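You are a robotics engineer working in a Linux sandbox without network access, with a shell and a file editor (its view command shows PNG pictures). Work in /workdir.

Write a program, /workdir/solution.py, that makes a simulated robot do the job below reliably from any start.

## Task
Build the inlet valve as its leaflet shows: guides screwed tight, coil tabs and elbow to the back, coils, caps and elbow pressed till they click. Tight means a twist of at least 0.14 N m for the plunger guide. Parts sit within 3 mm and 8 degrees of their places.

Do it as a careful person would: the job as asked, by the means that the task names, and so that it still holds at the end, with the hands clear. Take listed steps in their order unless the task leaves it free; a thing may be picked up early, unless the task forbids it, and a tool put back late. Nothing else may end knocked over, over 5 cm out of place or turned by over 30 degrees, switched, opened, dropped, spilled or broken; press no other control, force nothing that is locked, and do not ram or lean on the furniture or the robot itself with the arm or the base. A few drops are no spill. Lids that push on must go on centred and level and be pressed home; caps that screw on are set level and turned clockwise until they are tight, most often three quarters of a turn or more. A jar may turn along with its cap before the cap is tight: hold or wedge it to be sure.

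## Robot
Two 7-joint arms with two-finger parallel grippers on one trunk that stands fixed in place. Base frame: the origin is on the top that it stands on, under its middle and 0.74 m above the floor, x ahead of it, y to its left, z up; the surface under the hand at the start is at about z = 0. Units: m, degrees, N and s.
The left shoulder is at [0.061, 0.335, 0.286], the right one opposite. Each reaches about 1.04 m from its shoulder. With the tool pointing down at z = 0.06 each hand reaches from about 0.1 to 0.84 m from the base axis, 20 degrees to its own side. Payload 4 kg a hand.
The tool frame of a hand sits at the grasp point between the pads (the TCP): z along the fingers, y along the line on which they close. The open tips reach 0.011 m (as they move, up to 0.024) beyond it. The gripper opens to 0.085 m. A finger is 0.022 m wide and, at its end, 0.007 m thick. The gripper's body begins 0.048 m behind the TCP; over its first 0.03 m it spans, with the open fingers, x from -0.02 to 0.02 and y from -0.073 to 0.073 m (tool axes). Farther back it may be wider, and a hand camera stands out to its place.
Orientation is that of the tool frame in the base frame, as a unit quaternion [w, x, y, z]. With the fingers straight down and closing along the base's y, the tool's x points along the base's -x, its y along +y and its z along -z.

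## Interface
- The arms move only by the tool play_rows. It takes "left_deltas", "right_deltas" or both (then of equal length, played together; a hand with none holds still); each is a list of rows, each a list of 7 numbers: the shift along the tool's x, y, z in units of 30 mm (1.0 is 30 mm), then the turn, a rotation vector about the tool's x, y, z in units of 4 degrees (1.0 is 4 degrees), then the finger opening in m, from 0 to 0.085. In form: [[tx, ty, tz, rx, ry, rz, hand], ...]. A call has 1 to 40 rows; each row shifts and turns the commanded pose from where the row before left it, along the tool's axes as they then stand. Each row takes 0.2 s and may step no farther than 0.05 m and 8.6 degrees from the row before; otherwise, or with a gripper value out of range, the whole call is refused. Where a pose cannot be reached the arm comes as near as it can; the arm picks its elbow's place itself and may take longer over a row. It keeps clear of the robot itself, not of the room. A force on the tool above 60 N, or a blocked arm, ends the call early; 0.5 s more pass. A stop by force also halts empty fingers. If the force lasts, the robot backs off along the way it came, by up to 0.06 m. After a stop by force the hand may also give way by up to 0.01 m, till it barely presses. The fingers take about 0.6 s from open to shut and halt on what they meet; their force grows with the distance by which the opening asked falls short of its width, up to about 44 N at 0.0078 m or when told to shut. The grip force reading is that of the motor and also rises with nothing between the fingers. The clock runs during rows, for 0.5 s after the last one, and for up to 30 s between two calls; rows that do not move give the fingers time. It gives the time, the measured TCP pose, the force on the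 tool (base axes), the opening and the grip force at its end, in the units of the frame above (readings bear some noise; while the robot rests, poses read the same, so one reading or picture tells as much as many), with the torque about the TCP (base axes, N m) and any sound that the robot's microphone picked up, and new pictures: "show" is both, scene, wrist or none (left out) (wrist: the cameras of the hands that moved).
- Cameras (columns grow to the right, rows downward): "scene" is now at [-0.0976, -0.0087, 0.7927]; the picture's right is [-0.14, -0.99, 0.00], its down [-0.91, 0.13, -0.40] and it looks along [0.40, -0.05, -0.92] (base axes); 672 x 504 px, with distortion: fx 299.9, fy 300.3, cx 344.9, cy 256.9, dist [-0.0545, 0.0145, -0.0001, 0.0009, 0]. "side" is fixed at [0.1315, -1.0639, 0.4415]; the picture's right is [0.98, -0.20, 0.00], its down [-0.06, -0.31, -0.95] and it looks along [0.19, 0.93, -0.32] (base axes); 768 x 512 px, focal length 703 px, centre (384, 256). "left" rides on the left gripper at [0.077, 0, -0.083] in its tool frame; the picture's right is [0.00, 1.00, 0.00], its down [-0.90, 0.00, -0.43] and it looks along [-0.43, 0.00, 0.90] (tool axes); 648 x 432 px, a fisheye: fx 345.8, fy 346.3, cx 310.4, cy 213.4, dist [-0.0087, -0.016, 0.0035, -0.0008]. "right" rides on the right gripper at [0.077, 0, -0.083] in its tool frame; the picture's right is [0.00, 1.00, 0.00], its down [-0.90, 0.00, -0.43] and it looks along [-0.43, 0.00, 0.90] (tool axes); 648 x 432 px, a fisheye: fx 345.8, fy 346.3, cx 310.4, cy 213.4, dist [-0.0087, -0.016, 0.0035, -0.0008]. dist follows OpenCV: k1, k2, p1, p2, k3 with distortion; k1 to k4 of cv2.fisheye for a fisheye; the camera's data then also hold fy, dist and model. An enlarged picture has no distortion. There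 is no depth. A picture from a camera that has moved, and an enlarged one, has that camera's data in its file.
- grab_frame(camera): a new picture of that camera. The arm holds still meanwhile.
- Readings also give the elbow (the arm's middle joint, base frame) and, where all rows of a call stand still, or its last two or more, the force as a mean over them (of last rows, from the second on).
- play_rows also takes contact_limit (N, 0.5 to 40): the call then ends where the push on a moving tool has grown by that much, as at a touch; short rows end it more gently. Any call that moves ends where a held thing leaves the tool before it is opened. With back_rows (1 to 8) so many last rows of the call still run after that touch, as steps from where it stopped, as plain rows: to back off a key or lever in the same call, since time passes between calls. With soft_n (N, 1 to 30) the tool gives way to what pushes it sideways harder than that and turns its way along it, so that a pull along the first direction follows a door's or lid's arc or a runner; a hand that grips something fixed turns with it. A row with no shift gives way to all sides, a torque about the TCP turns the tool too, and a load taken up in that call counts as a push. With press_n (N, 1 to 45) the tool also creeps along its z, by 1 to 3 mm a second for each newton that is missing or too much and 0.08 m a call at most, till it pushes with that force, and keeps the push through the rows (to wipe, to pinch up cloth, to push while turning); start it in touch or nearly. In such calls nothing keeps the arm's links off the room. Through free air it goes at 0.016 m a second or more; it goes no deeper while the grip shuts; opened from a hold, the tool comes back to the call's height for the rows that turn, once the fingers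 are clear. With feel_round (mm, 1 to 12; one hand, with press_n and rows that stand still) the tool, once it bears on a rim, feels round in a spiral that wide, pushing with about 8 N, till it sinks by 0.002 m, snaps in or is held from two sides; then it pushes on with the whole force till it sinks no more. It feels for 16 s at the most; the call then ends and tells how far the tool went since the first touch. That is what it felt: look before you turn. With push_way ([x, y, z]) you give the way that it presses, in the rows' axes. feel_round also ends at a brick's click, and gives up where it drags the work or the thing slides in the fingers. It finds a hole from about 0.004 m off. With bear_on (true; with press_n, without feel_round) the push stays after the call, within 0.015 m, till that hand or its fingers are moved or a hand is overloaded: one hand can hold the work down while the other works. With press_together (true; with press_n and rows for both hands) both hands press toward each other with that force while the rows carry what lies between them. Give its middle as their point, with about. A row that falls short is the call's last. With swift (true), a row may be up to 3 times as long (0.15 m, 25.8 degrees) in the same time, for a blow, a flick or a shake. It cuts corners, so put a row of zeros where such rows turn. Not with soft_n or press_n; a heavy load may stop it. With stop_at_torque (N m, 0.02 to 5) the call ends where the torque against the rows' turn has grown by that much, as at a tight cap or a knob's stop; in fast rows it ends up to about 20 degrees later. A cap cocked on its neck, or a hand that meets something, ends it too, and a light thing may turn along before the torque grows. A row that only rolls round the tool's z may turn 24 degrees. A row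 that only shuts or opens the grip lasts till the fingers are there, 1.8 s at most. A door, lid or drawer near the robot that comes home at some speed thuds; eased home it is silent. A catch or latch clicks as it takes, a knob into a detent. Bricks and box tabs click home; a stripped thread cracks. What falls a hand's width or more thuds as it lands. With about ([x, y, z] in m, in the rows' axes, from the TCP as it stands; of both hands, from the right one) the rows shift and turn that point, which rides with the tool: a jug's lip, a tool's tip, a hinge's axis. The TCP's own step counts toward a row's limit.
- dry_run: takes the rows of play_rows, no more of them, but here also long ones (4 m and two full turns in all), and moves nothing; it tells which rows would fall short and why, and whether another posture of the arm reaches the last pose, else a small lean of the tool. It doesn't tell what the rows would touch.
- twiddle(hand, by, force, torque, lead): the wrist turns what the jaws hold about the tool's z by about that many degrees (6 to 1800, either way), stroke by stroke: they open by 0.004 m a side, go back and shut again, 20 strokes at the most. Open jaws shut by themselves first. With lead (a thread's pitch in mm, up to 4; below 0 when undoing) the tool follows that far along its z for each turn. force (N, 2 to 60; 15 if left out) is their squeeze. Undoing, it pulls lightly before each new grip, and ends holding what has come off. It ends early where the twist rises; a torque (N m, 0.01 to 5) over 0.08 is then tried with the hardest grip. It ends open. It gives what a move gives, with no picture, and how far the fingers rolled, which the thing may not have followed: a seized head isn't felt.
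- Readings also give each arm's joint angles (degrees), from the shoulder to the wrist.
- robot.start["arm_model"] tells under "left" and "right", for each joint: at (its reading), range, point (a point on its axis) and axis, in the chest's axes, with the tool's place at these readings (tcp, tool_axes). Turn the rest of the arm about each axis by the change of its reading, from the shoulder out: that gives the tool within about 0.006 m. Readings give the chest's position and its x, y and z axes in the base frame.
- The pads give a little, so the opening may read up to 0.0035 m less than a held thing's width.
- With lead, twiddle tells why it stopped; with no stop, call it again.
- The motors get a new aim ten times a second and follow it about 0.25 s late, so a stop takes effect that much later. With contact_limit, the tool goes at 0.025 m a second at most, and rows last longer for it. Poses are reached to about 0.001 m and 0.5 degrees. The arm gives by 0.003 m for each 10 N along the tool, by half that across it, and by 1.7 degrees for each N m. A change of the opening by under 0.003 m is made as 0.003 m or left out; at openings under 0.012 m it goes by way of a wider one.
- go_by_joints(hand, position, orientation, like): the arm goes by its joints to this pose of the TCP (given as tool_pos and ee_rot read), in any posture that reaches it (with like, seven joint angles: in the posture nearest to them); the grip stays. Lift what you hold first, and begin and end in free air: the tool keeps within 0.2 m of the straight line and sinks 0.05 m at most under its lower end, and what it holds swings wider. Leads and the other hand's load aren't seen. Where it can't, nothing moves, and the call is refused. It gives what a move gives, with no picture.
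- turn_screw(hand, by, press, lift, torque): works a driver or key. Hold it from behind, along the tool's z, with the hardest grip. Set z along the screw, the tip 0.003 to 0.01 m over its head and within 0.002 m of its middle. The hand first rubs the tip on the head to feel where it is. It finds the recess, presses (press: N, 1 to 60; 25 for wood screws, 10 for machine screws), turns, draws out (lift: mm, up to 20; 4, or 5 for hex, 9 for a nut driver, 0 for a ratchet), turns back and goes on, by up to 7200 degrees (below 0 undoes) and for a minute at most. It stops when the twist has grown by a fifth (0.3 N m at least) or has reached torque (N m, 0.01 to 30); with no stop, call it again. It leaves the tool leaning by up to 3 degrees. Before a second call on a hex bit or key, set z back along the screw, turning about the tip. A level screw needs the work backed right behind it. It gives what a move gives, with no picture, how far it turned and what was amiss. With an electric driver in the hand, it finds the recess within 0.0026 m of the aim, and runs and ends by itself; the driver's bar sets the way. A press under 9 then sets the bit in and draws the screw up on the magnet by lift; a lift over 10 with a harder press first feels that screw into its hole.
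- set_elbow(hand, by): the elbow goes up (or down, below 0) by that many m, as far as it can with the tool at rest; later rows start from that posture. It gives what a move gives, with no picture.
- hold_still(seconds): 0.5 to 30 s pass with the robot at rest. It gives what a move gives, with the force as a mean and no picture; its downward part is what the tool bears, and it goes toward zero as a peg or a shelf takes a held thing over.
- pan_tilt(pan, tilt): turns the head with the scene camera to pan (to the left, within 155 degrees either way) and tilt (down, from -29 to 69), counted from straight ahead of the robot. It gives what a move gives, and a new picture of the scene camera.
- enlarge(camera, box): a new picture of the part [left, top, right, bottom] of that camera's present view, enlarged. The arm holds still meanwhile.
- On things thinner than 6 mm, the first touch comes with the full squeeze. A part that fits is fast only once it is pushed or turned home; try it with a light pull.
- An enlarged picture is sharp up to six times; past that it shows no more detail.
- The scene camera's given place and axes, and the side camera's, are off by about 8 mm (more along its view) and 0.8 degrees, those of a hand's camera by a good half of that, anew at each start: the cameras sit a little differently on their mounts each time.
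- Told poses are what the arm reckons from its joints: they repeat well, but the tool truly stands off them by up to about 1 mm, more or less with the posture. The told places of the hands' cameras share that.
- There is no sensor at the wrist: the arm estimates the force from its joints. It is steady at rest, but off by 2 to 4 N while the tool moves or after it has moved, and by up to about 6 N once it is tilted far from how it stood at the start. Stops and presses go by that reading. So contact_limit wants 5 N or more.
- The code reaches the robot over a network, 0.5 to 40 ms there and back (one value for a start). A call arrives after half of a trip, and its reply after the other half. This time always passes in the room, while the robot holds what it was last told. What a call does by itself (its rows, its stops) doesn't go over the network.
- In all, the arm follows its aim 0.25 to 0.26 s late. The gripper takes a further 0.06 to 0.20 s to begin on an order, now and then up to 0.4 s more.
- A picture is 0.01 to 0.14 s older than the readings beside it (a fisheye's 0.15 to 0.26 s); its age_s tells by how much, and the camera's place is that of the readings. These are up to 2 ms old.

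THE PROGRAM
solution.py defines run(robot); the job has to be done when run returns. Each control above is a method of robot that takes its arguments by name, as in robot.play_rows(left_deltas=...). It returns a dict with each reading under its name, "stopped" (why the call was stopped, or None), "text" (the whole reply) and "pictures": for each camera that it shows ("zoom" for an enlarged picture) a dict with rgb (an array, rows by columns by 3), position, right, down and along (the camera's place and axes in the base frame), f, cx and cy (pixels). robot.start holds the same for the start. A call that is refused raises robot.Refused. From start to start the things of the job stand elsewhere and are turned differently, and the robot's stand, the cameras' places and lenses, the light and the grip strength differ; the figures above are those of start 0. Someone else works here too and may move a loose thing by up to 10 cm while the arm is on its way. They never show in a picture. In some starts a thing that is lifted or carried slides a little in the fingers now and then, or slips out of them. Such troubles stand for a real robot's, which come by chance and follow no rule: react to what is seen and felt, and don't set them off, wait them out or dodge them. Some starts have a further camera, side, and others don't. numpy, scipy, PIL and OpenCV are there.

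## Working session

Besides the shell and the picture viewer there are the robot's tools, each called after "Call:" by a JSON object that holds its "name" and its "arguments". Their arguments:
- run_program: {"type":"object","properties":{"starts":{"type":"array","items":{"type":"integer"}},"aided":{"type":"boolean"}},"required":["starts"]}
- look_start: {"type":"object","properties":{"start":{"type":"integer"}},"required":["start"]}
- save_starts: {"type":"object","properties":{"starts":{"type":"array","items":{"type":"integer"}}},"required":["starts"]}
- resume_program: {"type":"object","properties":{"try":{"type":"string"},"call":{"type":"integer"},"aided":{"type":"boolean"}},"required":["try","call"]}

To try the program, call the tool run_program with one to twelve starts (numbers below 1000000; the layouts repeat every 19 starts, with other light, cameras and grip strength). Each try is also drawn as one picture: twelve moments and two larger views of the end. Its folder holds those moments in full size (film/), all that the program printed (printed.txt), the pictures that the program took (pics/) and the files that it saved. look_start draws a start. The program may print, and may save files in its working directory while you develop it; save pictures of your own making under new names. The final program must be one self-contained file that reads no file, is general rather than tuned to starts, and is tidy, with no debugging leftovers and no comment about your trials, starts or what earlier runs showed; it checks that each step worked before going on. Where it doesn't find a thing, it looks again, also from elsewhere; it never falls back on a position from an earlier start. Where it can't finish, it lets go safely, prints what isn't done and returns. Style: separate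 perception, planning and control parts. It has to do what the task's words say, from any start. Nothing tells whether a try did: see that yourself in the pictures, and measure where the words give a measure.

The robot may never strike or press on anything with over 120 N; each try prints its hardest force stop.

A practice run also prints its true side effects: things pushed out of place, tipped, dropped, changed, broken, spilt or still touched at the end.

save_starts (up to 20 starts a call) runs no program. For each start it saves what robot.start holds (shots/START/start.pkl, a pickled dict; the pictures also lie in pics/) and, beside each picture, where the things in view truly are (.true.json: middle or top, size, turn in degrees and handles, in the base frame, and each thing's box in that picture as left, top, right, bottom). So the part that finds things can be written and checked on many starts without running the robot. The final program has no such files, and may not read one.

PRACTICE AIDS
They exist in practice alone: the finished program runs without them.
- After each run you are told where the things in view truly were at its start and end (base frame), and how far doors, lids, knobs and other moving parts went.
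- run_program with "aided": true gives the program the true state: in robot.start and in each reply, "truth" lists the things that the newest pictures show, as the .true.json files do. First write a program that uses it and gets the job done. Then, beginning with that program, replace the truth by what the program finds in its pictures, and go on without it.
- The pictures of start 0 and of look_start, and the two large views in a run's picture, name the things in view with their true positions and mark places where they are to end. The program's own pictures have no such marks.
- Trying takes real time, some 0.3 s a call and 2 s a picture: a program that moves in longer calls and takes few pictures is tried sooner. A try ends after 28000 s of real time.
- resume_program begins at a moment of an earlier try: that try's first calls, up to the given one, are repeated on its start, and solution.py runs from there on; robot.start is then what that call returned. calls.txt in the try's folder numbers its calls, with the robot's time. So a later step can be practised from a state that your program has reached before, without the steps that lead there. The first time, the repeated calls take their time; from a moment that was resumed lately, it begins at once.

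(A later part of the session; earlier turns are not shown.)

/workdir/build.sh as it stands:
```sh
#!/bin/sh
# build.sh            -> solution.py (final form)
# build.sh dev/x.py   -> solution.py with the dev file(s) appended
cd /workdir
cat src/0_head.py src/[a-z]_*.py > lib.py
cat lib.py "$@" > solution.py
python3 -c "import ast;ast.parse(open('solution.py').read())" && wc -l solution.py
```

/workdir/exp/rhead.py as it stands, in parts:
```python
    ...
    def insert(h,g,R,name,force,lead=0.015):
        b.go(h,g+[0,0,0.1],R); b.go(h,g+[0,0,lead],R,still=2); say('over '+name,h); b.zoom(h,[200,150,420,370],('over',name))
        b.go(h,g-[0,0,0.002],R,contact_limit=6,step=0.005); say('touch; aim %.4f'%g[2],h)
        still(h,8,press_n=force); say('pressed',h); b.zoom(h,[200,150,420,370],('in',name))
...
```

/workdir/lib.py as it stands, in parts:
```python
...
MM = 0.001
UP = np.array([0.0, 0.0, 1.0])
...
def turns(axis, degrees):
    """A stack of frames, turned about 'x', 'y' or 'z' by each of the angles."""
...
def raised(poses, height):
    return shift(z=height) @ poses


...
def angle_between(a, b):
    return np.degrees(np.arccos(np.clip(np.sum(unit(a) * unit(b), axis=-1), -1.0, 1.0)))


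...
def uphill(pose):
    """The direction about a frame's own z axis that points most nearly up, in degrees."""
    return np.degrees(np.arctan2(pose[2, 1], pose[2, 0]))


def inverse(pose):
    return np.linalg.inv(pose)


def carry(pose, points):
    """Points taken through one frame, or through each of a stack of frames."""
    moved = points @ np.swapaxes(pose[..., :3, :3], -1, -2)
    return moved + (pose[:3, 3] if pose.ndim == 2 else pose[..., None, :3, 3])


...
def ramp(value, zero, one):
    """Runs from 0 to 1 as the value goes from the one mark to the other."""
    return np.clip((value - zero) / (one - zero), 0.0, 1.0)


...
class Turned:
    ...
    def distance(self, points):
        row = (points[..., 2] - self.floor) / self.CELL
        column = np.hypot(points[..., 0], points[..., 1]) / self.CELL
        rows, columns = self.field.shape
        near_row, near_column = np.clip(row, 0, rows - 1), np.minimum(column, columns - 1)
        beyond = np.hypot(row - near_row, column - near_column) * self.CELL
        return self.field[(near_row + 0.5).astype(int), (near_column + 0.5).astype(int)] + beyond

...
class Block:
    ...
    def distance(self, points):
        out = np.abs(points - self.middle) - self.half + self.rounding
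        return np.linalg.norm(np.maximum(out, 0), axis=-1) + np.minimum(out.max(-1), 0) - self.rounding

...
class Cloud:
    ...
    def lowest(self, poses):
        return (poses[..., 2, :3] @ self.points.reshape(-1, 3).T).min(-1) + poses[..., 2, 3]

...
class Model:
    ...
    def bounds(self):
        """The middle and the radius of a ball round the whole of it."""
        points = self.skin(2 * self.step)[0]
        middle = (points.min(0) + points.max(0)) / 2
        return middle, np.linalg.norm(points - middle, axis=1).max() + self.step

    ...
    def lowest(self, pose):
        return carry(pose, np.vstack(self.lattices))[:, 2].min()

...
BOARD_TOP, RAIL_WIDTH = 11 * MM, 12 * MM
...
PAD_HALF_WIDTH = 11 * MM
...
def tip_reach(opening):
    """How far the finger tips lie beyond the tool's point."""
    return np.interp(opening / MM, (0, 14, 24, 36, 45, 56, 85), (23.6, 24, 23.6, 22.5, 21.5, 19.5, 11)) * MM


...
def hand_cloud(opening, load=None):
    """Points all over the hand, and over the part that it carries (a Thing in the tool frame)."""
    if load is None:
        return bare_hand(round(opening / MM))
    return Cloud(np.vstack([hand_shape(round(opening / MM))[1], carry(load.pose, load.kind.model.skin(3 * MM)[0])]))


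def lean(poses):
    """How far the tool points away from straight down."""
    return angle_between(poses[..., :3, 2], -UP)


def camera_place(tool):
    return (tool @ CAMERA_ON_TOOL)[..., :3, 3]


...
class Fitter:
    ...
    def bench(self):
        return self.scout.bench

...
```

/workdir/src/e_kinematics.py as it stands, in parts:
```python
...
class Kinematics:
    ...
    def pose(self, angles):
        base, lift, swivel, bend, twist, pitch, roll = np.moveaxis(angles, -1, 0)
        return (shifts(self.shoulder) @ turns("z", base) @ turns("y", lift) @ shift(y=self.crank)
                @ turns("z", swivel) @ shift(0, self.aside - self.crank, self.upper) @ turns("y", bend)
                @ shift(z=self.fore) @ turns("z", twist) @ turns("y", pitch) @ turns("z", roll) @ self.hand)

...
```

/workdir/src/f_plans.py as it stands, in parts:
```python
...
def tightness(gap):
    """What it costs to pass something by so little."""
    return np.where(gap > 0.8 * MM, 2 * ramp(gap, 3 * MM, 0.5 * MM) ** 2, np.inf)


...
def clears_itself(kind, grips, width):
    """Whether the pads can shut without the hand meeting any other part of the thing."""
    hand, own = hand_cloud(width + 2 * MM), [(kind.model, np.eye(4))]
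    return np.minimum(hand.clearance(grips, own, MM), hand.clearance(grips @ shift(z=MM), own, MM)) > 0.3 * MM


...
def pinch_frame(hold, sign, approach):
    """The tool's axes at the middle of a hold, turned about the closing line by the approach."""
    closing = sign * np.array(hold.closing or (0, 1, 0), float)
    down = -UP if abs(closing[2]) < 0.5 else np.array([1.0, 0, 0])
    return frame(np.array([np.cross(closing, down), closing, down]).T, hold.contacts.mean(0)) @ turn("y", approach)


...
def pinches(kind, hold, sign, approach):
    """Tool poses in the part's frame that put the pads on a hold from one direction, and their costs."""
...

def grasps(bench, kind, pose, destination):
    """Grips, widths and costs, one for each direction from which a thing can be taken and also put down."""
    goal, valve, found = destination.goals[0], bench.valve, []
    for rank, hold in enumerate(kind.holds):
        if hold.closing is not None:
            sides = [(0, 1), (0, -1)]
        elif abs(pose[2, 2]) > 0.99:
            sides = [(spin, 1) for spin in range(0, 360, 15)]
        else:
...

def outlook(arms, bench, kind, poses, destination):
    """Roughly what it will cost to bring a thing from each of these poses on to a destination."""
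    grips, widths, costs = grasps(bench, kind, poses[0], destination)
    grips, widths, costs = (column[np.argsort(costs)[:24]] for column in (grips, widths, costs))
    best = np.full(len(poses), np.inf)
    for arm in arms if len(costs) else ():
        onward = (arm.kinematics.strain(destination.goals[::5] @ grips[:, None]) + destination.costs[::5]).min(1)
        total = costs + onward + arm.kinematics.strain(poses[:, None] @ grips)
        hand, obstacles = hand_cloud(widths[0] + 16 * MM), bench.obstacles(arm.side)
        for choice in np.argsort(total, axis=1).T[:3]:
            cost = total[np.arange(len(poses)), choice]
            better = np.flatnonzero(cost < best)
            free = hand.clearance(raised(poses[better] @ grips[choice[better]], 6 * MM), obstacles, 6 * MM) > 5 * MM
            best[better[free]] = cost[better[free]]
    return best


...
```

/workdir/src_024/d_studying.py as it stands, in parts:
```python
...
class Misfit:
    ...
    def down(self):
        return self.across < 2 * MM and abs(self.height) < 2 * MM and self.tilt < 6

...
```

```bash
cd /workdir; cat dev/ed.py; cat > /tmp/e.py <<'E'
import sys; sys.path.insert(0,'dev')
from ed import sub
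s=open('src/f_plans.py').read()
a=s.index('def grasps('); b=s.index('def outlook(')
new='''def directions(hold, pose):
    """The ways from which a hold may be taken: a spin about the thing's z axis, a side and an approach."""
    if hold.closing is not None:
        return itertools.product([0], (1, -1), range(-180, 180, 5))
    if abs(pose[2, 2]) > 0.99:
        return itertools.product(range(0, 360, 15), [1], range(-180, 180, 10))
    spins = [uphill(pose) + flip + roll for flip in (0, 180) for roll in (-28, -14, 0, 14, 28)]
    return itertools.product(spins, [1], range(-180, 180, 5))


def finger_costs(bench, kind, pose, destination, width, grips):
    """What it costs that the fingers come near the thing on their way down, or near the valve in the end."""
    tips = np.array([(x, y, tip_reach(width)) for x in np.linspace(-1, 1, 5) * PAD_HALF_WIDTH
                     for y in (width / 2 + MM, width / 2 + 6 * MM)])
    costs = np.zeros(len(grips))
    if destination.final:
        in_valve = inverse(bench.valve.pose) @ destination.goals[0] @ grips
        costs += tightness(bench.valve.kind.model.distance(carry(in_valve, tips)).min(1))
    if abs(pose[2, 2]) < 0.99:
        edges = np.vstack([tips[[1, -1]] - back * MM * UP for back in (0, 8, 16, 24)])
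        falling = inverse(pose) @ np.stack([raised(pose @ grips, z * MM) for z in range(0, 37, 6)])
        costs += 3 * ramp(kind.model.distance(carry(falling, edges)).min((0, 2)), 4 * MM, 0) ** 2
    return costs


def grasps(bench, kind, pose, destination):
    """Grips, widths and costs for each direction from which a thing can be taken and also put down.

    Beside the best grip there is a higher one, for where the hand is short of room.
    """
    goal, found = destination.goals[0], []
    for rank, hold in enumerate(kind.holds):
        hand = hand_cloud(hold.width + 6 * MM)
        for spin, sign, approach in directions(hold, pose):
            axes = turns("z", spin) @ pinch_frame(hold, sign, approach)
            here, there = pose @ axes, goal @ axes
            slope = max(abs(here[2, 1]), abs(there[2, 1]))
            if slope > 0.5 or here[2, 2] > -0.24 or there[2, 2] > -np.cos(np.radians(destination.most_lean + 3)):
                continue
            grips, costs = pinches(kind, hold, sign, approach)
            grips = turns("z", spin) @ grips
            costs = costs + rank + 3 * slope
            for owner, tool, level in ((pose, here, kind.model.lowest(pose)), (goal, there, BOARD_TOP)):
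                costs += tightness(hand.lowest(tool) + (owner @ grips)[:, 2, 3] - tool[2, 3] - level)
                costs += 0.3 * (lean(tool) > 4) + (lean(tool) / 70) ** 3
            heights = (pose @ grips)[:, 2, 3]
            for _ in range(2):
                tried = np.argsort(costs)[:min(120, np.isfinite(costs).sum())]
                if not len(tried):
                    break
                totals = costs[tried] + finger_costs(bench, kind, pose, destination, hold.width, grips[tried])
                best = tried[totals.argmin()]
                if np.isfinite(totals.min()) and (kind.round or clears_itself(kind, grips[[best]], hold.width)[0]):
                    end_on = ramp(angle_between(camera_place(grips[best]) - kind.model.bounds[0], UP), 28, 10)
                    found.append((grips[best], hold.width, totals.min() + end_on))
                costs = np.where(heights > heights[best] + 5 * MM, costs + 0.5, np.inf)
    return [np.array(column) for column in zip(*found)] or [np.zeros((0, 4, 4)), np.zeros(0), np.zeros(0)]


'''
open('src/f_plans.py','w').write(s[:a]+new+s[b:])
E
python3 /tmp/e.py; sh build.sh dev/rec.py; time python3 dev/t_plan.py
```

```text
def sub(p,a,b):
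    import glob
    p=glob.glob('/workdir/src/%s*'%p)[0] if '/' not in p else '/workdir/'+p
    s=open(p).read(); assert s.count(a)==1,(p,s.count(a),a); open(p,'w').write(s.replace(a,b))
2568 solution.py
017_start1 19.0 elbow(90) r65/25 c3.8 | plunge(87) l43/50 c8.4 | red co(0) stage l20/20 c2.7 -> l0/0 c0.5 | blue c(0) stage l30/30 c2.8 -> l0/0 c0.0
018_start10 17.2 elbow(88) r28/60 c4.6 | diaphr(108) stage r17/17 c13.2 -> stage r13/60 c8.4 -> l0/0 c2.5 | guide(106) stage r1/1 c6.5 -> stage r31/75 c5.5 -> l0/0 c0.1 | red ca(91) stage r19/20 c6.5 -> stage l50/40 c4.4 -> r0/0 c0.0
018_start15 20.5 elbow(90) stage l4/0 c5.9 -> l60/30 c3.3 | diaphr(0) r10/10 c4.0 | plunge(0) l20/20 c1.1 | guide(106) stage r1/1 c6.4 -> stage r31/75 c5.3 -> l0/0 c0.1 | guide(90) stage r30/60 o6 c8.2 -> r0/0 c0.1 | red co(96) stage r45/50 c13.7 -> stage r34/70 c9.1 -> l0/0 c0.1
018_start6 13.3 elbow(92) r62/30 c3.6 | guide(106) stage r1/1 c7.5 -> stage r31/75 c5.6 -> l0/0 c0.1
018_start9 17.3 elbow(89) r49/40 c4.3 | diaphr(109) stage r6/7 c12.5 -> stage l13/60 c8.2 -> l0/0 c2.5 | plunge(88) l42/50 c8.7 | guide(102) stage r63/40 c7.2 -> r0/0 c0.1 | guide(124) stage l1/19 o10 c8.4 -> stage l31/75 c5.6 -> l0/0 c0.1 | red ca(91) stage r26/65 c4.3 -> r0/0 c0.0
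019_start19 15.8 elbow(89) stage l1/0 c5.6 -> l60/30 c3.2 | plunge(0) l10/10 c1.0 | plunge(0) l30/30 c2.6 | guide(106) stage r1/1 c6.5 -> stage r31/75 c5.5 -> l0/0 c0.1 | red co(0) stage r30/30 c2.8 -> l0/0 c0.4
019_start23 14.7 elbow(93) l63/30 c3.9 | diaphr(47) r47/0 c4.1 | diaphr(0) l10/10 c3.9 | guide(107) stage r13/14 c7.7 -> stage r31/75 c5.4 -> r0/0 c0.1 | guide(102) stage l30/27 o10 c12.1 -> stage l31/75 c5.4 -> l0/0 c0.1
019_start26 15.3 elbow(90) stage l2/0 c5.8 -> l60/30 c3.2 | guide(104) stage r1/1 c7.0 -> stage r31/75 c5.4 -> r0/0 c0.1 | guide(115) stage l40/75 c6.8 -> l0/0 c0.1 | red co(0) stage r40/40 c7.1 -> l0/0 c0.1 | blue c(0) stage r20/20 c2.7 -> l0/0 c0.0
019_start30 14.4 elbow(89) r29/60 c4.2 | diaphr(0) r40/40 c4.1 | guide(105) stage r0/1 c6.4 -> stage r31/75 c5.2 -> l0/0 c0.1 | red ca(88) stage r19/17 c7.5 -> stage r45/45 c4.4 -> r0/0 c0.0
019_start32 13.8 elbow(90) stage r2/0 c5.6 -> l60/30 c3.2
019_start35 11.0 elbow(89) stage l2/0 c5.6 -> l60/30 c3.3
019_start36 13.8 elbow(90) r65/25 c3.7 | diaphr(0) r10/10 c4.0 | red co(43) stage l2/45 c2.8 -> l0/0 c0.4
real	3m9.175s
user	3m4.552s
sys	0m4.263s
```

```bash
cd /workdir; python3 dev/t_route.py | tail -3; cat dev/rec.py; cat lg.sh
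```

```text
fail [ 0.2316 -0.3406  0.2363] [ 0.1823 -0.2295  0.067 ] [ 64.  27.   0. 133. 149. -82. -11.] [[ 70.  51.   0. 119. -17.  65.  -3.]
 [ 70.  51.   0. 119. 163. -65. 177.]]
2 [3. 6. 9.] [34.6296 39.3069 57.0578] [(0.075, 158), (0.135, 92), (0.1, 46), (0.18, 1)] 0.027571226755777997


# ---- development only ----
import pickle, time, traceback, resource
np.set_printoptions(precision=2, suppress=True, linewidth=200)
ELB = []
LOG, TXT, NOW = [], open('log.txt', 'w'), dict(t=0.0, n=0, truth=None)
def say(*a): print('%6.1f %4.0f' % (NOW['t'], time.process_time()), *a, file=TXT, flush=True)
def mm(x): return np.round(np.array(x) * 1000, 1)
def mv(a, b): return (move_between(a, b) * [1e3, 1e3, 1e3, 57.3, 57.3, 57.3]).round(1)
def tell(t): return 'None' if t is None else '%s@%s tilt %.0f hd %.0f sup %.2f sh %.2f' % (t.kind.name, mm(t.middle), t.tilt, heading(t.pose), t.support, t.share)
def wrap(owner, name, after=None, before=None):
    old = owner[name] if isinstance(owner, dict) else getattr(owner, name)
    def new(*a, **k):
        if before: before(*a, **k)
        r = old(*a, **k)
        if after: after(r, *a, **k)
        return r
    owner.__setitem__(name, new) if isinstance(owner, dict) else setattr(owner, name, new)
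def on_call(r, arm, control, **k):
    NOW['t'] = r.get('t', NOW['t']); NOW['n'] += 1; NOW['truth'] = r.get('truth', NOW['truth'])
    opts = {a: b for a, b in k.items() if a not in ('left_deltas', 'right_deltas', 'hand', 'push_way', 'box', 'camera', 'position', 'orientation', 'like')}
    if abs(arm.angles[2]) > 35 and abs(arm.angles[1]) > 15 and opts: say('  SWIVEL', arm.side, control, arm.angles.round(), mm(arm.reading('elbow')))
    if control == 'go_by_joints' and not r.get('stopped') and not r.get('heard'):
        e = arm.reading("joint angles") - k['like']
        if np.abs(e).max() > 10 and abs(k['like'][1]) > 8: say('  HOPERR', arm.side, e.round(), np.round(k['like']))
        return
    if control == 'dry_run':
        NOW['n'] -= 0
        if r.get(arm.side + ' hand would fall short'): say('  dry', str(r.get(arm.side + ' hand would fall short')).split('(row')[-1][:28], 'J')
    elif control == 'set_elbow': pass
    elif opts or r.get('stopped') or r.get('heard') or control == 'go_by_joints':
        say('  #%d' % NOW['n'], arm.side[0], control, opts, mm(arm.pose[:3, 3]), 'F', arm.reading('ft_force'), 'Tz', arm.reading('wrist_torque')[2], 'w', mm(arm.reading('width')), 'g', arm.reading('grasp_force'), 'STOP ' + r['stopped'][:70] if r.get('stopped') else '', 'HEARD %s' % r['heard'] if r.get('heard') else '', 'rolled %s' % r['fingers rolled'] if 'fingers rolled' in r else '')
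def on_picture(view, arm, bench, target, radius):
    v = dict(view.__dict__); v['rgb'] = cv2.imencode('.jpg', np.ascontiguousarray(view.rgb), [1, 95, cv2.IMWRITE_JPEG_SAMPLING_FACTOR, 0x111111])[1].tobytes(); v['blinds'] = []; del v['slopes']
    view.index = len(LOG)
    LOG.append(dict(side=arm.side, view=v, truth=arm.readings.get('truth'), gap=arm.gap, target=target, board=bench.board, valve=bench.valve and bench.valve.pose, t=NOW['t'], fitted=[LEAFLET.index(s) for s in NOW['job'].scout.fitted], load=arm.load and (LOOSE_KINDS.index(arm.load.kind), arm.load.pose), fits=[]))
def mark(views, *things):
    for v in views: LOG[v.index]['fits'] += [(LOOSE_KINDS.index(t.kind), t.pose) for t in things if t]
    return 'v%s' % [v.index for v in views]
def true_near(t):
    T = [x for x in NOW['truth'] or [] if t.kind.name.split()[-1] in x['name'] and x['name'] != 'plunger guide' * (t.kind is PLUNGER)]
    x = min(T, key=lambda x: np.linalg.norm(t.middle - x['centre']), default=None)
    return '' if x is None else 'TRUE %s tilt %s yaw %s' % (mm(x['centre']), x['tilt'], x['yaw'])
G = globals()
wrap(Arm, 'call', on_call); wrap(Arm, 'picture', on_picture)
wrap(Arm, 'grip', lambda r, arm, o: say('  grip', mm(o), '->', mm(r), 'g', arm.reading('grasp_force'), 'F', arm.reading('ft_force'), 'Tz', arm.reading('wrist_torque')[2]))
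wrap(Job, 'run', before=lambda job: NOW.update(job=job))
wrap(Job, 'do', before=lambda job, a, step: say('=== DO', step, 'attempt', a, 'call', NOW['n'], 'MB', resource.getrusage(0).ru_maxrss // 1000))
def on_setback(e, m):
    say('!!! SETBACK', m, 'call', NOW['n'])
    b = NOW['job'].scout.bench
    if b: STATES.append(dict(m=m, n=NOW['n'], board=b.board, valve=b.valve and b.valve.pose, fitted=[LEAFLET.index(s) for s in NOW['job'].scout.fitted], loose=[(LOOSE_KINDS.index(t.kind), t.pose) for t in b.loose], readings={k: v for k, v in NOW['job'].scout.arms[0].readings.items() if k != 'pictures'}, goal=NOW.get('goal'), arms=[(a.opening, a.held_width, a.load and (LOOSE_KINDS.index(a.load.kind), a.load.pose)) for a in NOW['job'].scout.arms]))
STATES = []
wrap(Setback, '__init__', before=on_setback)
wrap(Arm, 'travel', before=lambda arm, b, g, *a: NOW.update(goal=(arm.side, g)))
wrap(G, 'calibrate', lambda r, views, v: say('calibrate', r and mv(np.eye(4), r[0]), r and tell(r[1])))
wrap(G, 'study', lambda r, views, b, e: say('study', mark(views, *best_of(r)), '; '.join(tell(t) for t in best_of(r) if t.kind not in HOLDERS)))
wrap(G, 'glimpse', lambda r, view, b: mark([view], *r))
wrap(Scout, 'take_stock', lambda r, s, v: say('stock', 'wanting', {k.name: s.wanting(k) for k in LOOSE_KINDS if k not in HOLDERS and s.wanting(k)}))
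wrap(G, 'plan_next', lambda p, *a: say('plan', p and '%s final %s lean %.0f/%.0f open %s/%s cost %.1f goal %s grip %s' % (p.arm.side, p.final, lean(p.thing.pose @ p.grip), lean(p.goal @ p.grip), mm(p.opening), mm(p.release), p.cost, mm(p.goal[:3, 3]), mm(p.grip[:3, 3])), p and true_near(p.thing)))
def true_off(t, R):
    T = [x for x in NOW['truth'] or [] if t.kind.name.split()[-1] in x['name'] and x['name'] != 'plunger guide' * (t.kind is PLUNGER)]
    p = t.kind.model.skin(2 * MM)[0]; c = carry(t.pose, (p.min(0) + p.max(0)) / 2)
    x = min(T, key=lambda x: np.linalg.norm(c - x['centre']), default=None)
    return '' if x is None else 'true-it %s tilt %s/%.0f' % (mm((x['centre'] - c) @ R), x['tilt'], t.tilt)
wrap(G, 'follow_valve', lambda r, v, view: say('  valve', mark([view]), r and mv(v.pose, r.pose)[[0, 1, 2, 5]], r and round(r.support, 2)))
wrap(G, 'follow_load', lambda r, l, view: say('  load', mark([view], r and Thing(r.kind, view.tool @ r.pose)), r and mm(r.middle - l.middle), r and round(apart(l.pose, r.pose)[1]), r and round(r.support, 2), true_off(Thing(l.kind, view.tool @ (r or l).pose), view.tool[:3, :3])))
wrap(Misfit, 'engaged', lambda r, m, s: say('  engaged', r, mm([m.across, m.height]), np.round([m.tilt, m.turned], 1)))
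wrap(Scout, 'review', lambda m, *a: m and say('  misfit', mm([m.across, m.height]), np.round([m.tilt, m.turned], 1)))
wrap(G, 'seated_part', lambda r, s, v, o, views: say('  seated', mark(views, r), tell(r), true_near(r or Thing(s.kind, v.pose @ s.home))))
wrap(G, 'seems_gone', lambda r, s, *a: r and say('  DOUBT', s))
wrap(G, 'fit_thing', lambda r, t, views, reaches, loose, *a: reaches == (3, 2, 1) and loose is SLIDING and len(views) == 1 and say('  hoverfit', mark(views, r), mm(r.middle - t.middle), round(r.support, 2), 'was', round(t.support, 2)))
wrap(Arm, 'lower', lambda r, arm, goal, *a: say('  lower', mv(goal, arm.pose)))
real_run = run
def run(robot):
    try: real_run(robot)
    except Exception: say(traceback.format_exc()); print("EXC")
    finally: say('END', [(t['name'][-9:], t['centre'], t['tilt'], t['yaw']) for t in NOW['truth'] or []]); pickle.dump(LOG, open('log.pkl', 'wb')); pickle.dump(STATES, open('states.pkl', 'wb')); pickle.dump(ELB, open('elb.pkl', 'wb'))
#!/bin/sh
# lg.sh run from to [width] : compact log (valve tracking lines only when they fail)
f=$(ls -d runs/$1)/log.txt
sed -n "$2,$3p" $f | grep -v HOPERR | grep -v "  valve v\[[0-9]*\] \[" | sed -e "s/^ *[0-9.]* *[0-9]* *//; s/play_rows //; s/{'contact_limit': 7}/low/; s/  */ /g; s/\[ /[/g; s/ \]/]/g; s/stopped in row [0-9]* ([a-z]* hand): //; s/'//g; s/the force on the tool changed.*//; s/ tilt 0 hd -*0//g; s/\([0-9]\)\. /\1 /g" | cut -c1-${4:-150}
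```

Call:
{"name": "run_program", "arguments": {"starts": [96,97,99,100,101,104,105,108], "aided": true}}

```text
start 96: the program ran to its end; ended at 1745 s after 951 calls; force stops 0; side effects: none; picture: runs/027_start96/film.png
truly, at the start (base frame, m): valve diaphragm middle [0.259, 0.273, 0.019], turned -165.0 degrees; steel plunger middle [0.166, -0.135, 0.004], turned -90.0 degrees; filter screen middle [0.31, 0.276, 0.021], turned 25.0 degrees; valve diaphragm middle [0.333, -0.13, 0.019], turned 8.0 degrees; steel plunger middle [0.312, 0.22, 0.026], turned -29.0 degrees; filter screen middle [0.401, -0.225, 0.021], turned 7.0 degrees; plunger guide middle [0.26, 0.122, 0.025], turned -3.0 degrees; red coil middle [0.15, -0.317, 0.016], turned 99.0 degrees; red dust cap middle [0.164, 0.111, 0.017], turned 57.0 degrees; plunger guide middle [0.282, -0.172, 0.025], turned -88.0 degrees; blue coil middle [0.426, -0.041, 0.027], turned -30.0 degrees; blue dust cap middle [0.299, -0.361, 0.028], turned -22.0 degrees; outlet elbow middle [0.451, 0.134, 0.02], turned 69.0 degrees; valve job board middle [0.341, -0.03, 0.017], turned -90.0 degrees; valve leaflet middle [0.617, -0.287, 0.133], turned -90.0 degrees; valve body middle [0.271, -0.03, 0.034], turned -90.0 degrees
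truly, at the end (base frame, m): valve diaphragm middle [0.287, 0.004, 0.059], turned -143.0 degrees; steel plunger middle [0.287, -0.065, 0.073], turned -4.0 degrees; filter screen middle [0.239, 0.003, 0.055], turned 23.0 degrees; valve diaphragm middle [0.287, -0.064, 0.059], turned 8.0 degrees; steel plunger middle [0.287, 0.004, 0.073], turned -13.0 degrees; filter screen middle [0.24, -0.064, 0.055], turned 7.0 degrees; plunger guide middle [0.287, 0.004, 0.078], turned -170.0 degrees; red coil middle [0.296, 0.004, 0.086], turned -90.0 degrees; red dust cap middle [0.239, 0.004, 0.052], turned 56.0 degrees; plunger guide middle [0.287, -0.064, 0.078], turned 80.0 degrees; blue coil middle [0.295, -0.064, 0.086], turned -90.0 degrees; blue dust cap middle [0.239, -0.064, 0.052], turned -35.0 degrees; outlet elbow middle [0.331, -0.031, 0.052], turned -91.0 degrees
Setback: the right arm finds no way to its goal.
Setback: the blue cap is not where it was.
Setback: the right hand fell short of its goal.
The valve is built.

start 97: the program ran to its end; ended at 1907 s after 1047 calls; force stops 0; side effects: none; picture: runs/027_start97/film.png
truly, at the start (base frame, m): valve diaphragm middle [0.137, 0.24, 0.008], turned -95.0 degrees; steel plunger middle [0.149, 0.035, 0.015], turned 160.0 degrees; filter screen middle [0.433, 0.241, 0.021], turned -36.0 degrees; valve diaphragm middle [0.367, -0.092, 0.019], turned -50.0 degrees; steel plunger middle [0.29, 0.403, 0.026], turned -8.0 degrees; filter screen middle [0.335, -0.262, 0.021], turned 90.0 degrees; plunger guide middle [0.161, 0.151, 0.014], turned 113.0 degrees; red coil middle [0.276, -0.059, 0.027], turned -166.0 degrees; red dust cap middle [0.237, 0.211, 0.028], turned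 -80.0 degrees; plunger guide middle [0.107, -0.136, 0.014], turned 22.0 degrees; blue coil middle [0.432, 0.058, 0.027], turned 117.0 degrees; blue dust cap middle [0.286, -0.178, 0.028], turned -42.0 degrees; outlet elbow middle [0.398, 0.141, 0.02], turned -120.0 degrees; valve body middle [0.271, 0.07, 0.034], turned -90.0 degrees; valve job board middle [0.341, 0.07, 0.017], turned -90.0 degrees; valve leaflet middle [0.62, -0.196, 0.133], turned -90.0 degrees
truly, at the end (base frame, m): valve diaphragm middle [0.288, 0.036, 0.059], turned -89.0 degrees; steel plunger middle [0.288, 0.036, 0.073], turned 160.0 degrees; filter screen middle [0.239, 0.104, 0.055], turned -36.0 degrees; valve diaphragm middle [0.287, 0.104, 0.059], turned 93.0 degrees; steel plunger middle [0.287, 0.104, 0.073], turned -22.0 degrees; filter screen middle [0.239, 0.036, 0.055], turned 45.0 degrees; plunger guide middle [0.287, 0.104, 0.078], turned -116.0 degrees; red coil middle [0.295, 0.104, 0.086], turned -90.0 degrees; red dust cap middle [0.239, 0.104, 0.052], turned -79.0 degrees; plunger guide middle [0.287, 0.036, 0.078], turned -58.0 degrees; blue coil middle [0.296, 0.036, 0.086], turned -90.0 degrees; blue dust cap middle [0.239, 0.036, 0.052], turned -40.0 degrees; outlet elbow middle [0.331, 0.07, 0.052], turned -90.0 degrees
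Setback: the diaphragm is not where it was.
Setback: the right hand fell short of its goal.
The valve is built.

start 99: the program ran to its end; ended at 2019 s after 1102 calls; force stops 0; side effects: none; picture: runs/027_start99/film.png
truly, at the start (base frame, m): valve diaphragm middle [0.174, 0.175, 0.013], turned -89.0 degrees; steel plunger middle [0.233, 0.069, 0.026], turned 141.0 degrees; filter screen middle [0.331, 0.229, 0.021], turned 74.0 degrees; valve diaphragm middle [0.288, -0.344, 0.019], turned 66.0 degrees; steel plunger middle [0.37, 0.022, 0.026], turned -159.0 degrees; filter screen middle [0.425, -0.195, 0.021], turned 79.0 degrees; plunger guide middle [0.141, 0.248, 0.014], turned 127.0 degrees; red coil middle [0.15, -0.217, 0.016], turned 119.0 degrees; red dust cap middle [0.14, -0.09, 0.017], turned -8.0 degrees; plunger guide middle [0.144, -0.42, 0.014], turned 152.0 degrees; blue coil middle [0.406, -0.034, 0.027], turned -59.0 degrees; blue dust cap middle [0.365, -0.392, 0.028], turned -89.0 degrees; outlet elbow middle [0.399, 0.122, 0.02], turned 131.0 degrees; valve leaflet middle [0.615, -0.328, 0.133], turned -91.0 degrees; valve job board middle [0.341, -0.08, 0.017], turned -90.0 degrees; valve body middle [0.271, -0.08, 0.034], turned -90.0 degrees
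truly, at the end (base frame, m): valve diaphragm middle [0.286, -0.048, 0.059], turned -85.0 degrees; steel plunger middle [0.284, -0.117, 0.073], turned 139.0 degrees; filter screen middle [0.237, -0.047, 0.055], turned 73.0 degrees; valve diaphragm middle [0.284, -0.117, 0.059], turned 69.0 degrees; steel plunger middle [0.286, -0.048, 0.073], turned -161.0 degrees; filter screen middle [0.235, -0.115, 0.055], turned 77.0 degrees; plunger guide middle [0.283, -0.117, 0.078], turned -47.0 degrees; red coil middle [0.294, -0.049, 0.086], turned -92.0 degrees; red dust cap middle [0.238, -0.047, 0.052], turned -13.0 degrees; plunger guide middle [0.286, -0.049, 0.078], turned -153.0 degrees; blue coil middle [0.292, -0.117, 0.086], turned -92.0 degrees; blue dust cap middle [0.235, -0.115, 0.052], turned -91.0 degrees; outlet elbow middle [0.328, -0.084, 0.052], turned -92.0 degrees
Setback: the guide (blue seat) is not tight.
Setback: the blue coil is not where it was.
The valve is built.

start 100: the program ran to its end; ended at 1168 s after 679 calls; force stops 0; side effects: none; picture: runs/027_start100/film.png
truly, at the start (base frame, m): valve diaphragm middle [0.192, -0.206, 0.019], turned 35.0 degrees; steel plunger middle [0.155, -0.209, 0.015], turned 81.0 degrees; filter screen middle [0.399, 0.028, 0.021], turned -121.0 degrees; valve diaphragm middle [0.375, -0.212, 0.019], turned 109.0 degrees; steel plunger middle [0.311, 0.27, 0.026], turned 65.0 degrees; filter screen middle [0.376, -0.31, 0.021], turned -121.0 degrees; plunger guide middle [0.165, 0.014, 0.018], turned -115.0 degrees; red coil middle [0.147, -0.396, 0.016], turned 150.0 degrees; red dust cap middle [0.152, -0.014, 0.017], turned -90.0 degrees; plunger guide middle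 [0.137, -0.134, 0.014], turned -160.0 degrees; blue coil middle [0.365, 0.203, 0.027], turned 127.0 degrees; blue dust cap middle [0.346, -0.395, 0.028], turned 136.0 degrees; outlet elbow middle [0.374, 0.138, 0.02], turned -44.0 degrees; valve body middle [0.271, -0.08, 0.034], turned -90.0 degrees; valve job board middle [0.341, -0.08, 0.017], turned -90.0 degrees; valve leaflet middle [0.617, -0.347, 0.133], turned -92.0 degrees
truly, at the end (base frame, m): valve diaphragm middle [0.287, -0.046, 0.059], turned 34.0 degrees; steel plunger middle [0.287, -0.046, 0.073], turned 80.0 degrees; filter screen middle [0.399, 0.028, 0.021], turned -121.0 degrees; valve diaphragm middle [0.287, -0.114, 0.059], turned 109.0 degrees; steel plunger middle [0.311, 0.27, 0.026], turned 65.0 degrees; filter screen middle [0.376, -0.31, 0.021], turned -121.0 degrees; plunger guide middle [0.165, 0.014, 0.018], turned -115.0 degrees; red coil middle [0.147, -0.396, 0.016], turned 150.0 degrees; red dust cap middle [0.152, -0.014, 0.017], turned -90.0 degrees; plunger guide middle [0.137, -0.134, 0.014], turned -160.0 degrees; blue coil middle [0.365, 0.203, 0.027], turned 127.0 degrees; blue dust cap middle [0.346, -0.395, 0.028], turned 136.0 degrees; outlet elbow middle [0.331, -0.08, 0.052], turned -88.0 degrees; valve body middle [0.271, -0.08, 0.034], turned -90.0 degrees
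Setback: the right camera could not be calibrated.
Setback: the right arm finds no way to its goal.
Setback: the right arm finds no way to its goal.
Setback: the right arm finds no way to its goal.
Setback: the right arm finds no way to its goal.
Setback: the right arm finds no way to its goal.
Setback: the right arm finds no way to its goal.
Setback: the right arm finds no way to its goal.
Setback: the right arm finds no way to its goal.
Giving up: too many setbacks.
Setback: the right arm finds no way to its goal.
Setback: the right arm finds no way to its goal.
Setback: the right arm finds no way to its goal.
Setback: the right arm finds no way to its goal.
Setback: the right arm finds no way to its goal.
Setback: the right arm finds no way to its goal.
Setback: the right arm finds no way to its goal.
Setback: the right arm finds no way to its goal.
Not done: plunger (blue seat), guide (red seat), guide (blue seat), red coil (red seat), blue coil (blue seat), screen (red inlet), screen (blue inlet), red cap (red inlet), blue cap (blue inlet)

start 101: the program ran to its end; ended at 1750 s after 943 calls; force stops 0; side effects: none; picture: runs/027_start101/film.png
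truly, at the start (base frame, m): valve diaphragm middle [0.185, 0.244, 0.019], turned 172.0 degrees; steel plunger middle [0.149, 0.001, 0.015], turned 28.0 degrees; filter screen middle [0.446, 0.154, 0.021], turned -159.0 degrees; valve diaphragm middle [0.374, -0.093, 0.019], turned 12.0 degrees; steel plunger middle [0.29, 0.111, 0.026], turned -15.0 degrees; filter screen middle [0.389, -0.229, 0.021], turned -121.0 degrees; plunger guide middle [0.159, 0.076, 0.014], turned -53.0 degrees; red coil middle [0.153, -0.12, 0.016], turned 175.0 degrees; red dust cap middle [0.129, 0.185, 0.017], turned -7.0 degrees; plunger guide middle [0.18, -0.264, 0.018], turned -11.0 degrees; blue coil middle [0.375, 0.297, 0.027], turned 103.0 degrees; blue dust cap middle [0.342, -0.273, 0.028], turned -96.0 degrees; outlet elbow middle [0.391, 0.225, 0.02], turned 114.0 degrees; valve leaflet middle [0.621, -0.253, 0.133], turned -90.0 degrees; valve job board middle [0.341, 0.02, 0.017], turned -90.0 degrees; valve body middle [0.271, 0.02, 0.034], turned -90.0 degrees
truly, at the end (base frame, m): valve diaphragm middle [0.288, 0.054, 0.059], turned 171.0 degrees; steel plunger middle [0.288, 0.054, 0.073], turned 27.0 degrees; filter screen middle [0.24, -0.014, 0.055], turned -160.0 degrees; valve diaphragm middle [0.288, -0.014, 0.059], turned 12.0 degrees; steel plunger middle [0.288, -0.014, 0.073], turned -16.0 degrees; filter screen middle [0.241, 0.054, 0.055], turned -120.0 degrees; plunger guide middle [0.288, 0.053, 0.078], turned 152.0 degrees; red coil middle [0.297, 0.054, 0.086], turned -89.0 degrees; red dust cap middle [0.24, 0.054, 0.052], turned -7.0 degrees; plunger guide middle [0.288, -0.015, 0.078], turned 90.0 degrees; blue coil middle [0.296,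 -0.014, 0.086], turned -89.0 degrees; blue dust cap middle [0.24, -0.014, 0.052], turned -97.0 degrees; outlet elbow middle [0.332, 0.019, 0.052], turned -91.0 degrees
Setback: the left hand was stopped on its way up: stopped in row 3 (left hand): the held thing left the tool; the commanded pose is now the measured one.
The valve is built.

start 104: the program ran to its end; ended at 2172 s after 1214 calls; force stops 0; side effects: none; picture: runs/027_start104/film.png
truly, at the start (base frame, m): valve diaphragm middle [0.16, 0.251, 0.009], turned 105.0 degrees; steel plunger middle [0.165, -0.104, 0.004], turned 88.0 degrees; filter screen middle [0.319, 0.173, 0.021], turned 77.0 degrees; valve diaphragm middle [0.379, -0.171, 0.019], turned 169.0 degrees; steel plunger middle [0.336, 0.236, 0.026], turned -64.0 degrees; filter screen middle [0.417, -0.066, 0.021], turned -169.0 degrees; plunger guide middle [0.165, 0.313, 0.014], turned -125.0 degrees; red coil middle [0.155, -0.031, 0.016], turned -38.0 degrees; red dust cap middle [0.144, 0.175, 0.016], turned 101.0 degrees; plunger guide middle [0.175, -0.299, 0.021], turned -179.0 degrees; blue coil middle [0.416, 0.093, 0.027], turned 167.0 degrees; blue dust cap middle [0.388, -0.26, 0.028], turned 43.0 degrees; outlet elbow middle [0.374, 0.297, 0.02], turned 171.0 degrees; valve body middle [0.271, 0.02, 0.034], turned -90.0 degrees; valve job board middle [0.341, 0.02, 0.017], turned -90.0 degrees; valve leaflet middle [0.611, -0.25, 0.133], turned -90.0 degrees
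truly, at the end (base frame, m): valve diaphragm middle [0.287, -0.013, 0.059], turned 32.0 degrees; steel plunger middle [0.287, 0.054, 0.073], turned 133.0 degrees; filter screen middle [0.239, 0.054, 0.055], turned 77.0 degrees; valve diaphragm middle [0.287, 0.054, 0.059], turned 175.0 degrees; steel plunger middle [0.288, -0.014, 0.073], turned -46.0 degrees; filter screen middle [0.239, -0.014, 0.056], turned -168.0 degrees; plunger guide middle [0.287, -0.014, 0.078], turned 35.0 degrees; red coil middle [0.295, 0.054, 0.086], turned -90.0 degrees; red dust cap middle [0.239, 0.054, 0.052], turned 117.0 degrees; plunger guide middle [0.287, 0.054, 0.078], turned 68.0 degrees; blue coil middle [0.296, -0.014, 0.086], turned -90.0 degrees; blue dust cap middle [0.239, -0.014, 0.052], turned 44.0 degrees; outlet elbow middle [0.331, 0.021, 0.052], turned -87.0 degrees
Setback: the fingers did not shut well on the diaphragm.
Setback: the diaphragm did not come up.
Setback: there is no way to take the blue coil.
Setback: the screen (red inlet) is not at home.
The valve is built.

start 105: the program ran to its end; ended at 2296 s after 1304 calls; force stops 0; side effects: none; picture: runs/027_start105/film.png
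truly, at the start (base frame, m): valve diaphragm middle [0.151, 0.28, 0.009], turned 84.0 degrees; steel plunger middle [0.169, -0.16, 0.015], turned 84.0 degrees; filter screen middle [0.31, 0.321, 0.021], turned -92.0 degrees; valve diaphragm middle [0.364, -0.096, 0.019], turned -104.0 degrees; steel plunger middle [0.364, 0.277, 0.026], turned 24.0 degrees; filter screen middle [0.349, -0.256, 0.021], turned 146.0 degrees; plunger guide middle [0.238, 0.386, 0.025], turned -113.0 degrees; red coil middle [0.266, -0.205, 0.027], turned -42.0 degrees; red dust cap middle [0.146, 0.328, 0.016], turned 84.0 degrees; plunger guide middle [0.143, 0.001, 0.014], turned -158.0 degrees; blue coil middle [0.431, 0.291, 0.027], turned 179.0 degrees; blue dust cap middle [0.415, -0.024, 0.028], turned -111.0 degrees; outlet elbow middle [0.311, 0.26, 0.02], turned -140.0 degrees; valve body middle [0.271, 0.07, 0.034], turned -90.0 degrees; valve job board middle [0.341, 0.07, 0.017], turned -90.0 degrees; valve leaflet middle [0.617, -0.19, 0.133], turned -90.0 degrees
truly, at the end (base frame, m): valve diaphragm middle [0.285, 0.104, 0.059], turned -132.0 degrees; steel plunger middle [0.287, 0.036, 0.073], turned 85.0 degrees; filter screen middle [0.239, 0.036, 0.056], turned -91.0 degrees; valve diaphragm middle [0.287, 0.036, 0.059], turned -101.0 degrees; steel plunger middle [0.285, 0.104, 0.073], turned 25.0 degrees; filter screen middle [0.237, 0.103, 0.055], turned 147.0 degrees; plunger guide middle [0.285, 0.104, 0.078], turned 120.0 degrees; red coil middle [0.294, 0.104, 0.086], turned -89.0 degrees; red dust cap middle [0.237, 0.103, 0.052], turned 48.0 degrees; plunger guide middle [0.286, 0.036, 0.078], turned 42.0 degrees; blue coil middle [0.295, 0.036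, 0.086], turned -90.0 degrees; blue dust cap middle [0.238, 0.035, 0.052], turned -110.0 degrees; outlet elbow middle [0.33, 0.071, 0.052], turned -89.0 degrees
Setback: the guide (red seat) is not tight.
Setback: the guide met something on its way down.
Setback: the guide met something on its way down.
The valve is built.

start 108: the program ran to its end; ended at 1837 s after 993 calls; force stops 0; side effects: none; picture: runs/027_start108/film.png
truly, at the start (base frame, m): valve diaphragm middle [0.217, 0.212, 0.019], turned -103.0 degrees; steel plunger middle [0.152, 0.087, 0.015], turned 105.0 degrees; filter screen middle [0.366, 0.267, 0.021], turned -23.0 degrees; valve diaphragm middle [0.305, -0.228, 0.019], turned -96.0 degrees; steel plunger middle [0.383, 0.199, 0.026], turned -151.0 degrees; filter screen middle [0.306, -0.32, 0.021], turned -51.0 degrees; plunger guide middle [0.172, 0.334, 0.018], turned -55.0 degrees; red coil middle [0.235, -0.194, 0.027], turned -108.0 degrees; red dust cap middle [0.134, -0.045, 0.017], turned 148.0 degrees; plunger guide middle [0.171, -0.24, 0.018], turned 147.0 degrees; blue coil middle [0.358, 0.35, 0.027], turned 10.0 degrees; blue dust cap middle [0.353, -0.242, 0.028], turned 18.0 degrees; outlet elbow middle [0.427, 0.194, 0.02], turned -97.0 degrees; valve body middle [0.271, 0.02, 0.034], turned -90.0 degrees; valve job board middle [0.341, 0.02, 0.017], turned -90.0 degrees; valve leaflet middle [0.611, -0.25, 0.133], turned -90.0 degrees
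truly, at the end (base frame, m): valve diaphragm middle [0.287, 0.054, 0.059], turned -104.0 degrees; steel plunger middle [0.287, 0.054, 0.073], turned 105.0 degrees; filter screen middle [0.239, 0.053, 0.055], turned -23.0 degrees; valve diaphragm middle [0.288, -0.014, 0.059], turned -91.0 degrees; steel plunger middle [0.288, -0.015, 0.073], turned -151.0 degrees; filter screen middle [0.24, -0.014, 0.055], turned 9.0 degrees; plunger guide middle [0.287, -0.014, 0.078], turned -114.0 degrees; red coil middle [0.296, 0.054, 0.086], turned -90.0 degrees; red dust cap middle [0.239, 0.054, 0.052], turned 147.0 degrees; plunger guide middle [0.287, 0.054, 0.078], turned -90.0 degrees; blue coil middle [0.296, -0.015, 0.086], turned -91.0 degrees; blue dust cap middle [0.239, -0.014, 0.052], turned 18.0 degrees; outlet elbow middle [0.331, 0.019, 0.052], turned -91.0 degrees
Setback: the left arm was stopped on its way: stopped (left hand): the held thing left the tool; the commanded pose is now the measured one.
The valve is built.
```

```bash
cd /workdir; grep -n SETBACK runs/027*/log.txt | cut -c1-170; cat dev/t_state.py
```

```text
runs/027_start100/log.txt:3:  78.4    7 !!! SETBACK the right camera could not be calibrated call 41
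runs/027_start100/log.txt:138:1123.0  142 !!! SETBACK the right arm finds no way to its goal call 644
runs/027_start100/log.txt:140:1139.1  144 !!! SETBACK go_by_joints was refused: it found no way there; nothing moved call 653
runs/027_start100/log.txt:141:1142.9  145 !!! SETBACK the right arm finds no way to its goal call 656
runs/027_start100/log.txt:143:1142.9  145 !!! SETBACK the right arm finds no way to its goal call 656
runs/027_start100/log.txt:145:1144.2  145 !!! SETBACK the right arm finds no way to its goal call 657
runs/027_start100/log.txt:147:1145.4  145 !!! SETBACK the right arm finds no way to its goal call 658
runs/027_start100/log.txt:149:1146.6  146 !!! SETBACK the right arm finds no way to its goal call 659
runs/027_start100/log.txt:151:1147.8  146 !!! SETBACK the right arm finds no way to its goal call 660
runs/027_start100/log.txt:153:1149.0  146 !!! SETBACK the right arm finds no way to its goal call 661
runs/027_start100/log.txt:155:1150.2  147 !!! SETBACK the right arm finds no way to its goal call 662
runs/027_start100/log.txt:157:1151.5  147 !!! SETBACK the right arm finds no way to its goal call 663
runs/027_start100/log.txt:158:1151.5  147 !!! SETBACK too many setbacks call 663
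runs/027_start100/log.txt:159:1152.7  147 !!! SETBACK the right arm finds no way to its goal call 664
runs/027_start100/log.txt:160:1154.8  147 !!! SETBACK the right arm finds no way to its goal call 666
runs/027_start100/log.txt:161:1157.0  148 !!! SETBACK the right arm finds no way to its goal call 668
runs/027_start100/log.txt:162:1159.1  148 !!! SETBACK the right arm finds no way to its goal call 670
runs/027_start100/log.txt:163:1161.3  148 !!! SETBACK the right arm finds no way to its goal call 672
runs/027_start100/log.txt:164:1163.4  149 !!! SETBACK the right arm finds no way to its goal call 674
runs/027_start100/log.txt:165:1165.6  149 !!! SETBACK the right arm finds no way to its goal call 676
runs/027_start100/log.txt:166:1167.7  149 !!! SETBACK the right arm finds no way to its goal call 678
runs/027_start100/log.txt:167:1167.7  149 !!! SETBACK too many setbacks call 678
runs/027_start101/log.txt:190: 804.7   72 !!! SETBACK the left hand was stopped on its way up: stopped in row 3 (left hand): the held thing left the tool; the commanded p
runs/027_start104/log.txt:63: 445.9   68 !!! SETBACK the fingers did not shut well on the diaphragm call 247
runs/027_start104/log.txt:73: 475.4   70 !!! SETBACK the diaphragm did not come up call 267
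runs/027_start104/log.txt:340:1570.5  147 !!! SETBACK there is no way to take the blue coil call 855
runs/027_start104/log.txt:402:1751.1  166 !!! SETBACK the screen (red inlet) is not at home call 966
runs/027_start105/log.txt:217: 992.8   71 !!! SETBACK the guide (red seat) is not tight call 555
runs/027_start105/log.txt:267:1155.9   83 !!! SETBACK the guide met something on its way down call 658
runs/027_start105/log.txt:284:1238.5   93 !!! SETBACK the guide met something on its way down call 705
runs/027_start108/log.txt:59: 402.7   43 !!! SETBACK the left arm was stopped on its way: stopped (left hand): the held thing left the tool; the commanded pose is now the
runs/027_start96/log.txt:13: 156.2   26 !!! SETBACK go_by_joints was refused: it found no way there; nothing moved call 80
runs/027_start96/log.txt:122: 491.3   55 !!! SETBACK the right arm finds no way to its goal call 282
runs/027_start96/log.txt:379:1554.0  115 !!! SETBACK the blue cap is not where it was call 838
runs/027_start96/log.txt:400:1624.8  120 !!! SETBACK the right hand fell short of its goal call 888
runs/027_start97/log.txt:57: 375.0   47 !!! SETBACK the diaphragm is not where it was call 204
runs/027_start97/log.txt:63: 401.1   50 !!! SETBACK the right hand fell short of its goal call 221
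runs/027_start99/log.txt:53: 369.3   40 !!! SETBACK go_by_joints was refused: it found no way there; nothing moved call 184
runs/027_start99/log.txt:277:1312.8   83 !!! SETBACK the guide (blue seat) is not tight call 682
runs/027_start99/log.txt:354:1541.6  101 !!! SETBACK the blue coil is not where it was call 823
import sys; sys.path.insert(0,'dev')
from data import *
import lib
class R: pass
def restore(run,st):
    rb=R(); rb.start=pickle.load(open('shots/0/start.pkl','rb')); rd=dict(st['readings'])
    arms=[Arm(rb,s,rd) for s in OUTWARD]
    for a,(o,h,l) in zip(arms,st['arms']): a.opening,a.held_width,a.load=o,h,l and Thing(LOOSE_KINDS[l[0]],l[1])
    bench=Bench(st['board'],Thing(valve_with(tuple(LEAFLET[k] for k in st['fitted'])),st['valve']),[Thing(LOOSE_KINDS[k],p) for k,p in st['loose']])
    return arms,bench
if __name__=='__main__':
  for run in sys.argv[1:]:
    for st in pickle.load(open('runs/%s/states.pkl'%run,'rb')):
        if 'no way to its' not in st['m']: continue
        arms,bench=restore(run,st); side,goal=st['goal']; arm=arms[side=='right']; K=arm.kinematics
        print(run,st['n'],side,arm.angles.round(),arm.pose[:3,3],'goal',goal[:3,3],K.postures(goal).round(),K.awkwardness(K.postures(goal)))
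        kc=lib.keeps_clear
        def kc2(cloud,poses,obs,room=.012):
            r=kc(cloud,poses,obs,room)
            if not r: print('     blocked',[(g[[0,-1]].round(4),g.min().round(4),g.argmin(),len(g)) for g in (cloud.clearance(poses,[o]) for o in obs)])
            return r
        lib.keeps_clear=kc2
        for floor in (.135,.22):
            print('  floor',floor,K.postures(raised(goal,max(0,floor-arm.cloud.lowest(goal)))).round())
            w=next(routes(arm,bench,[goal],floor,True),None); print('  ->',w and np.round(w))
        lib.keeps_clear=kc
```

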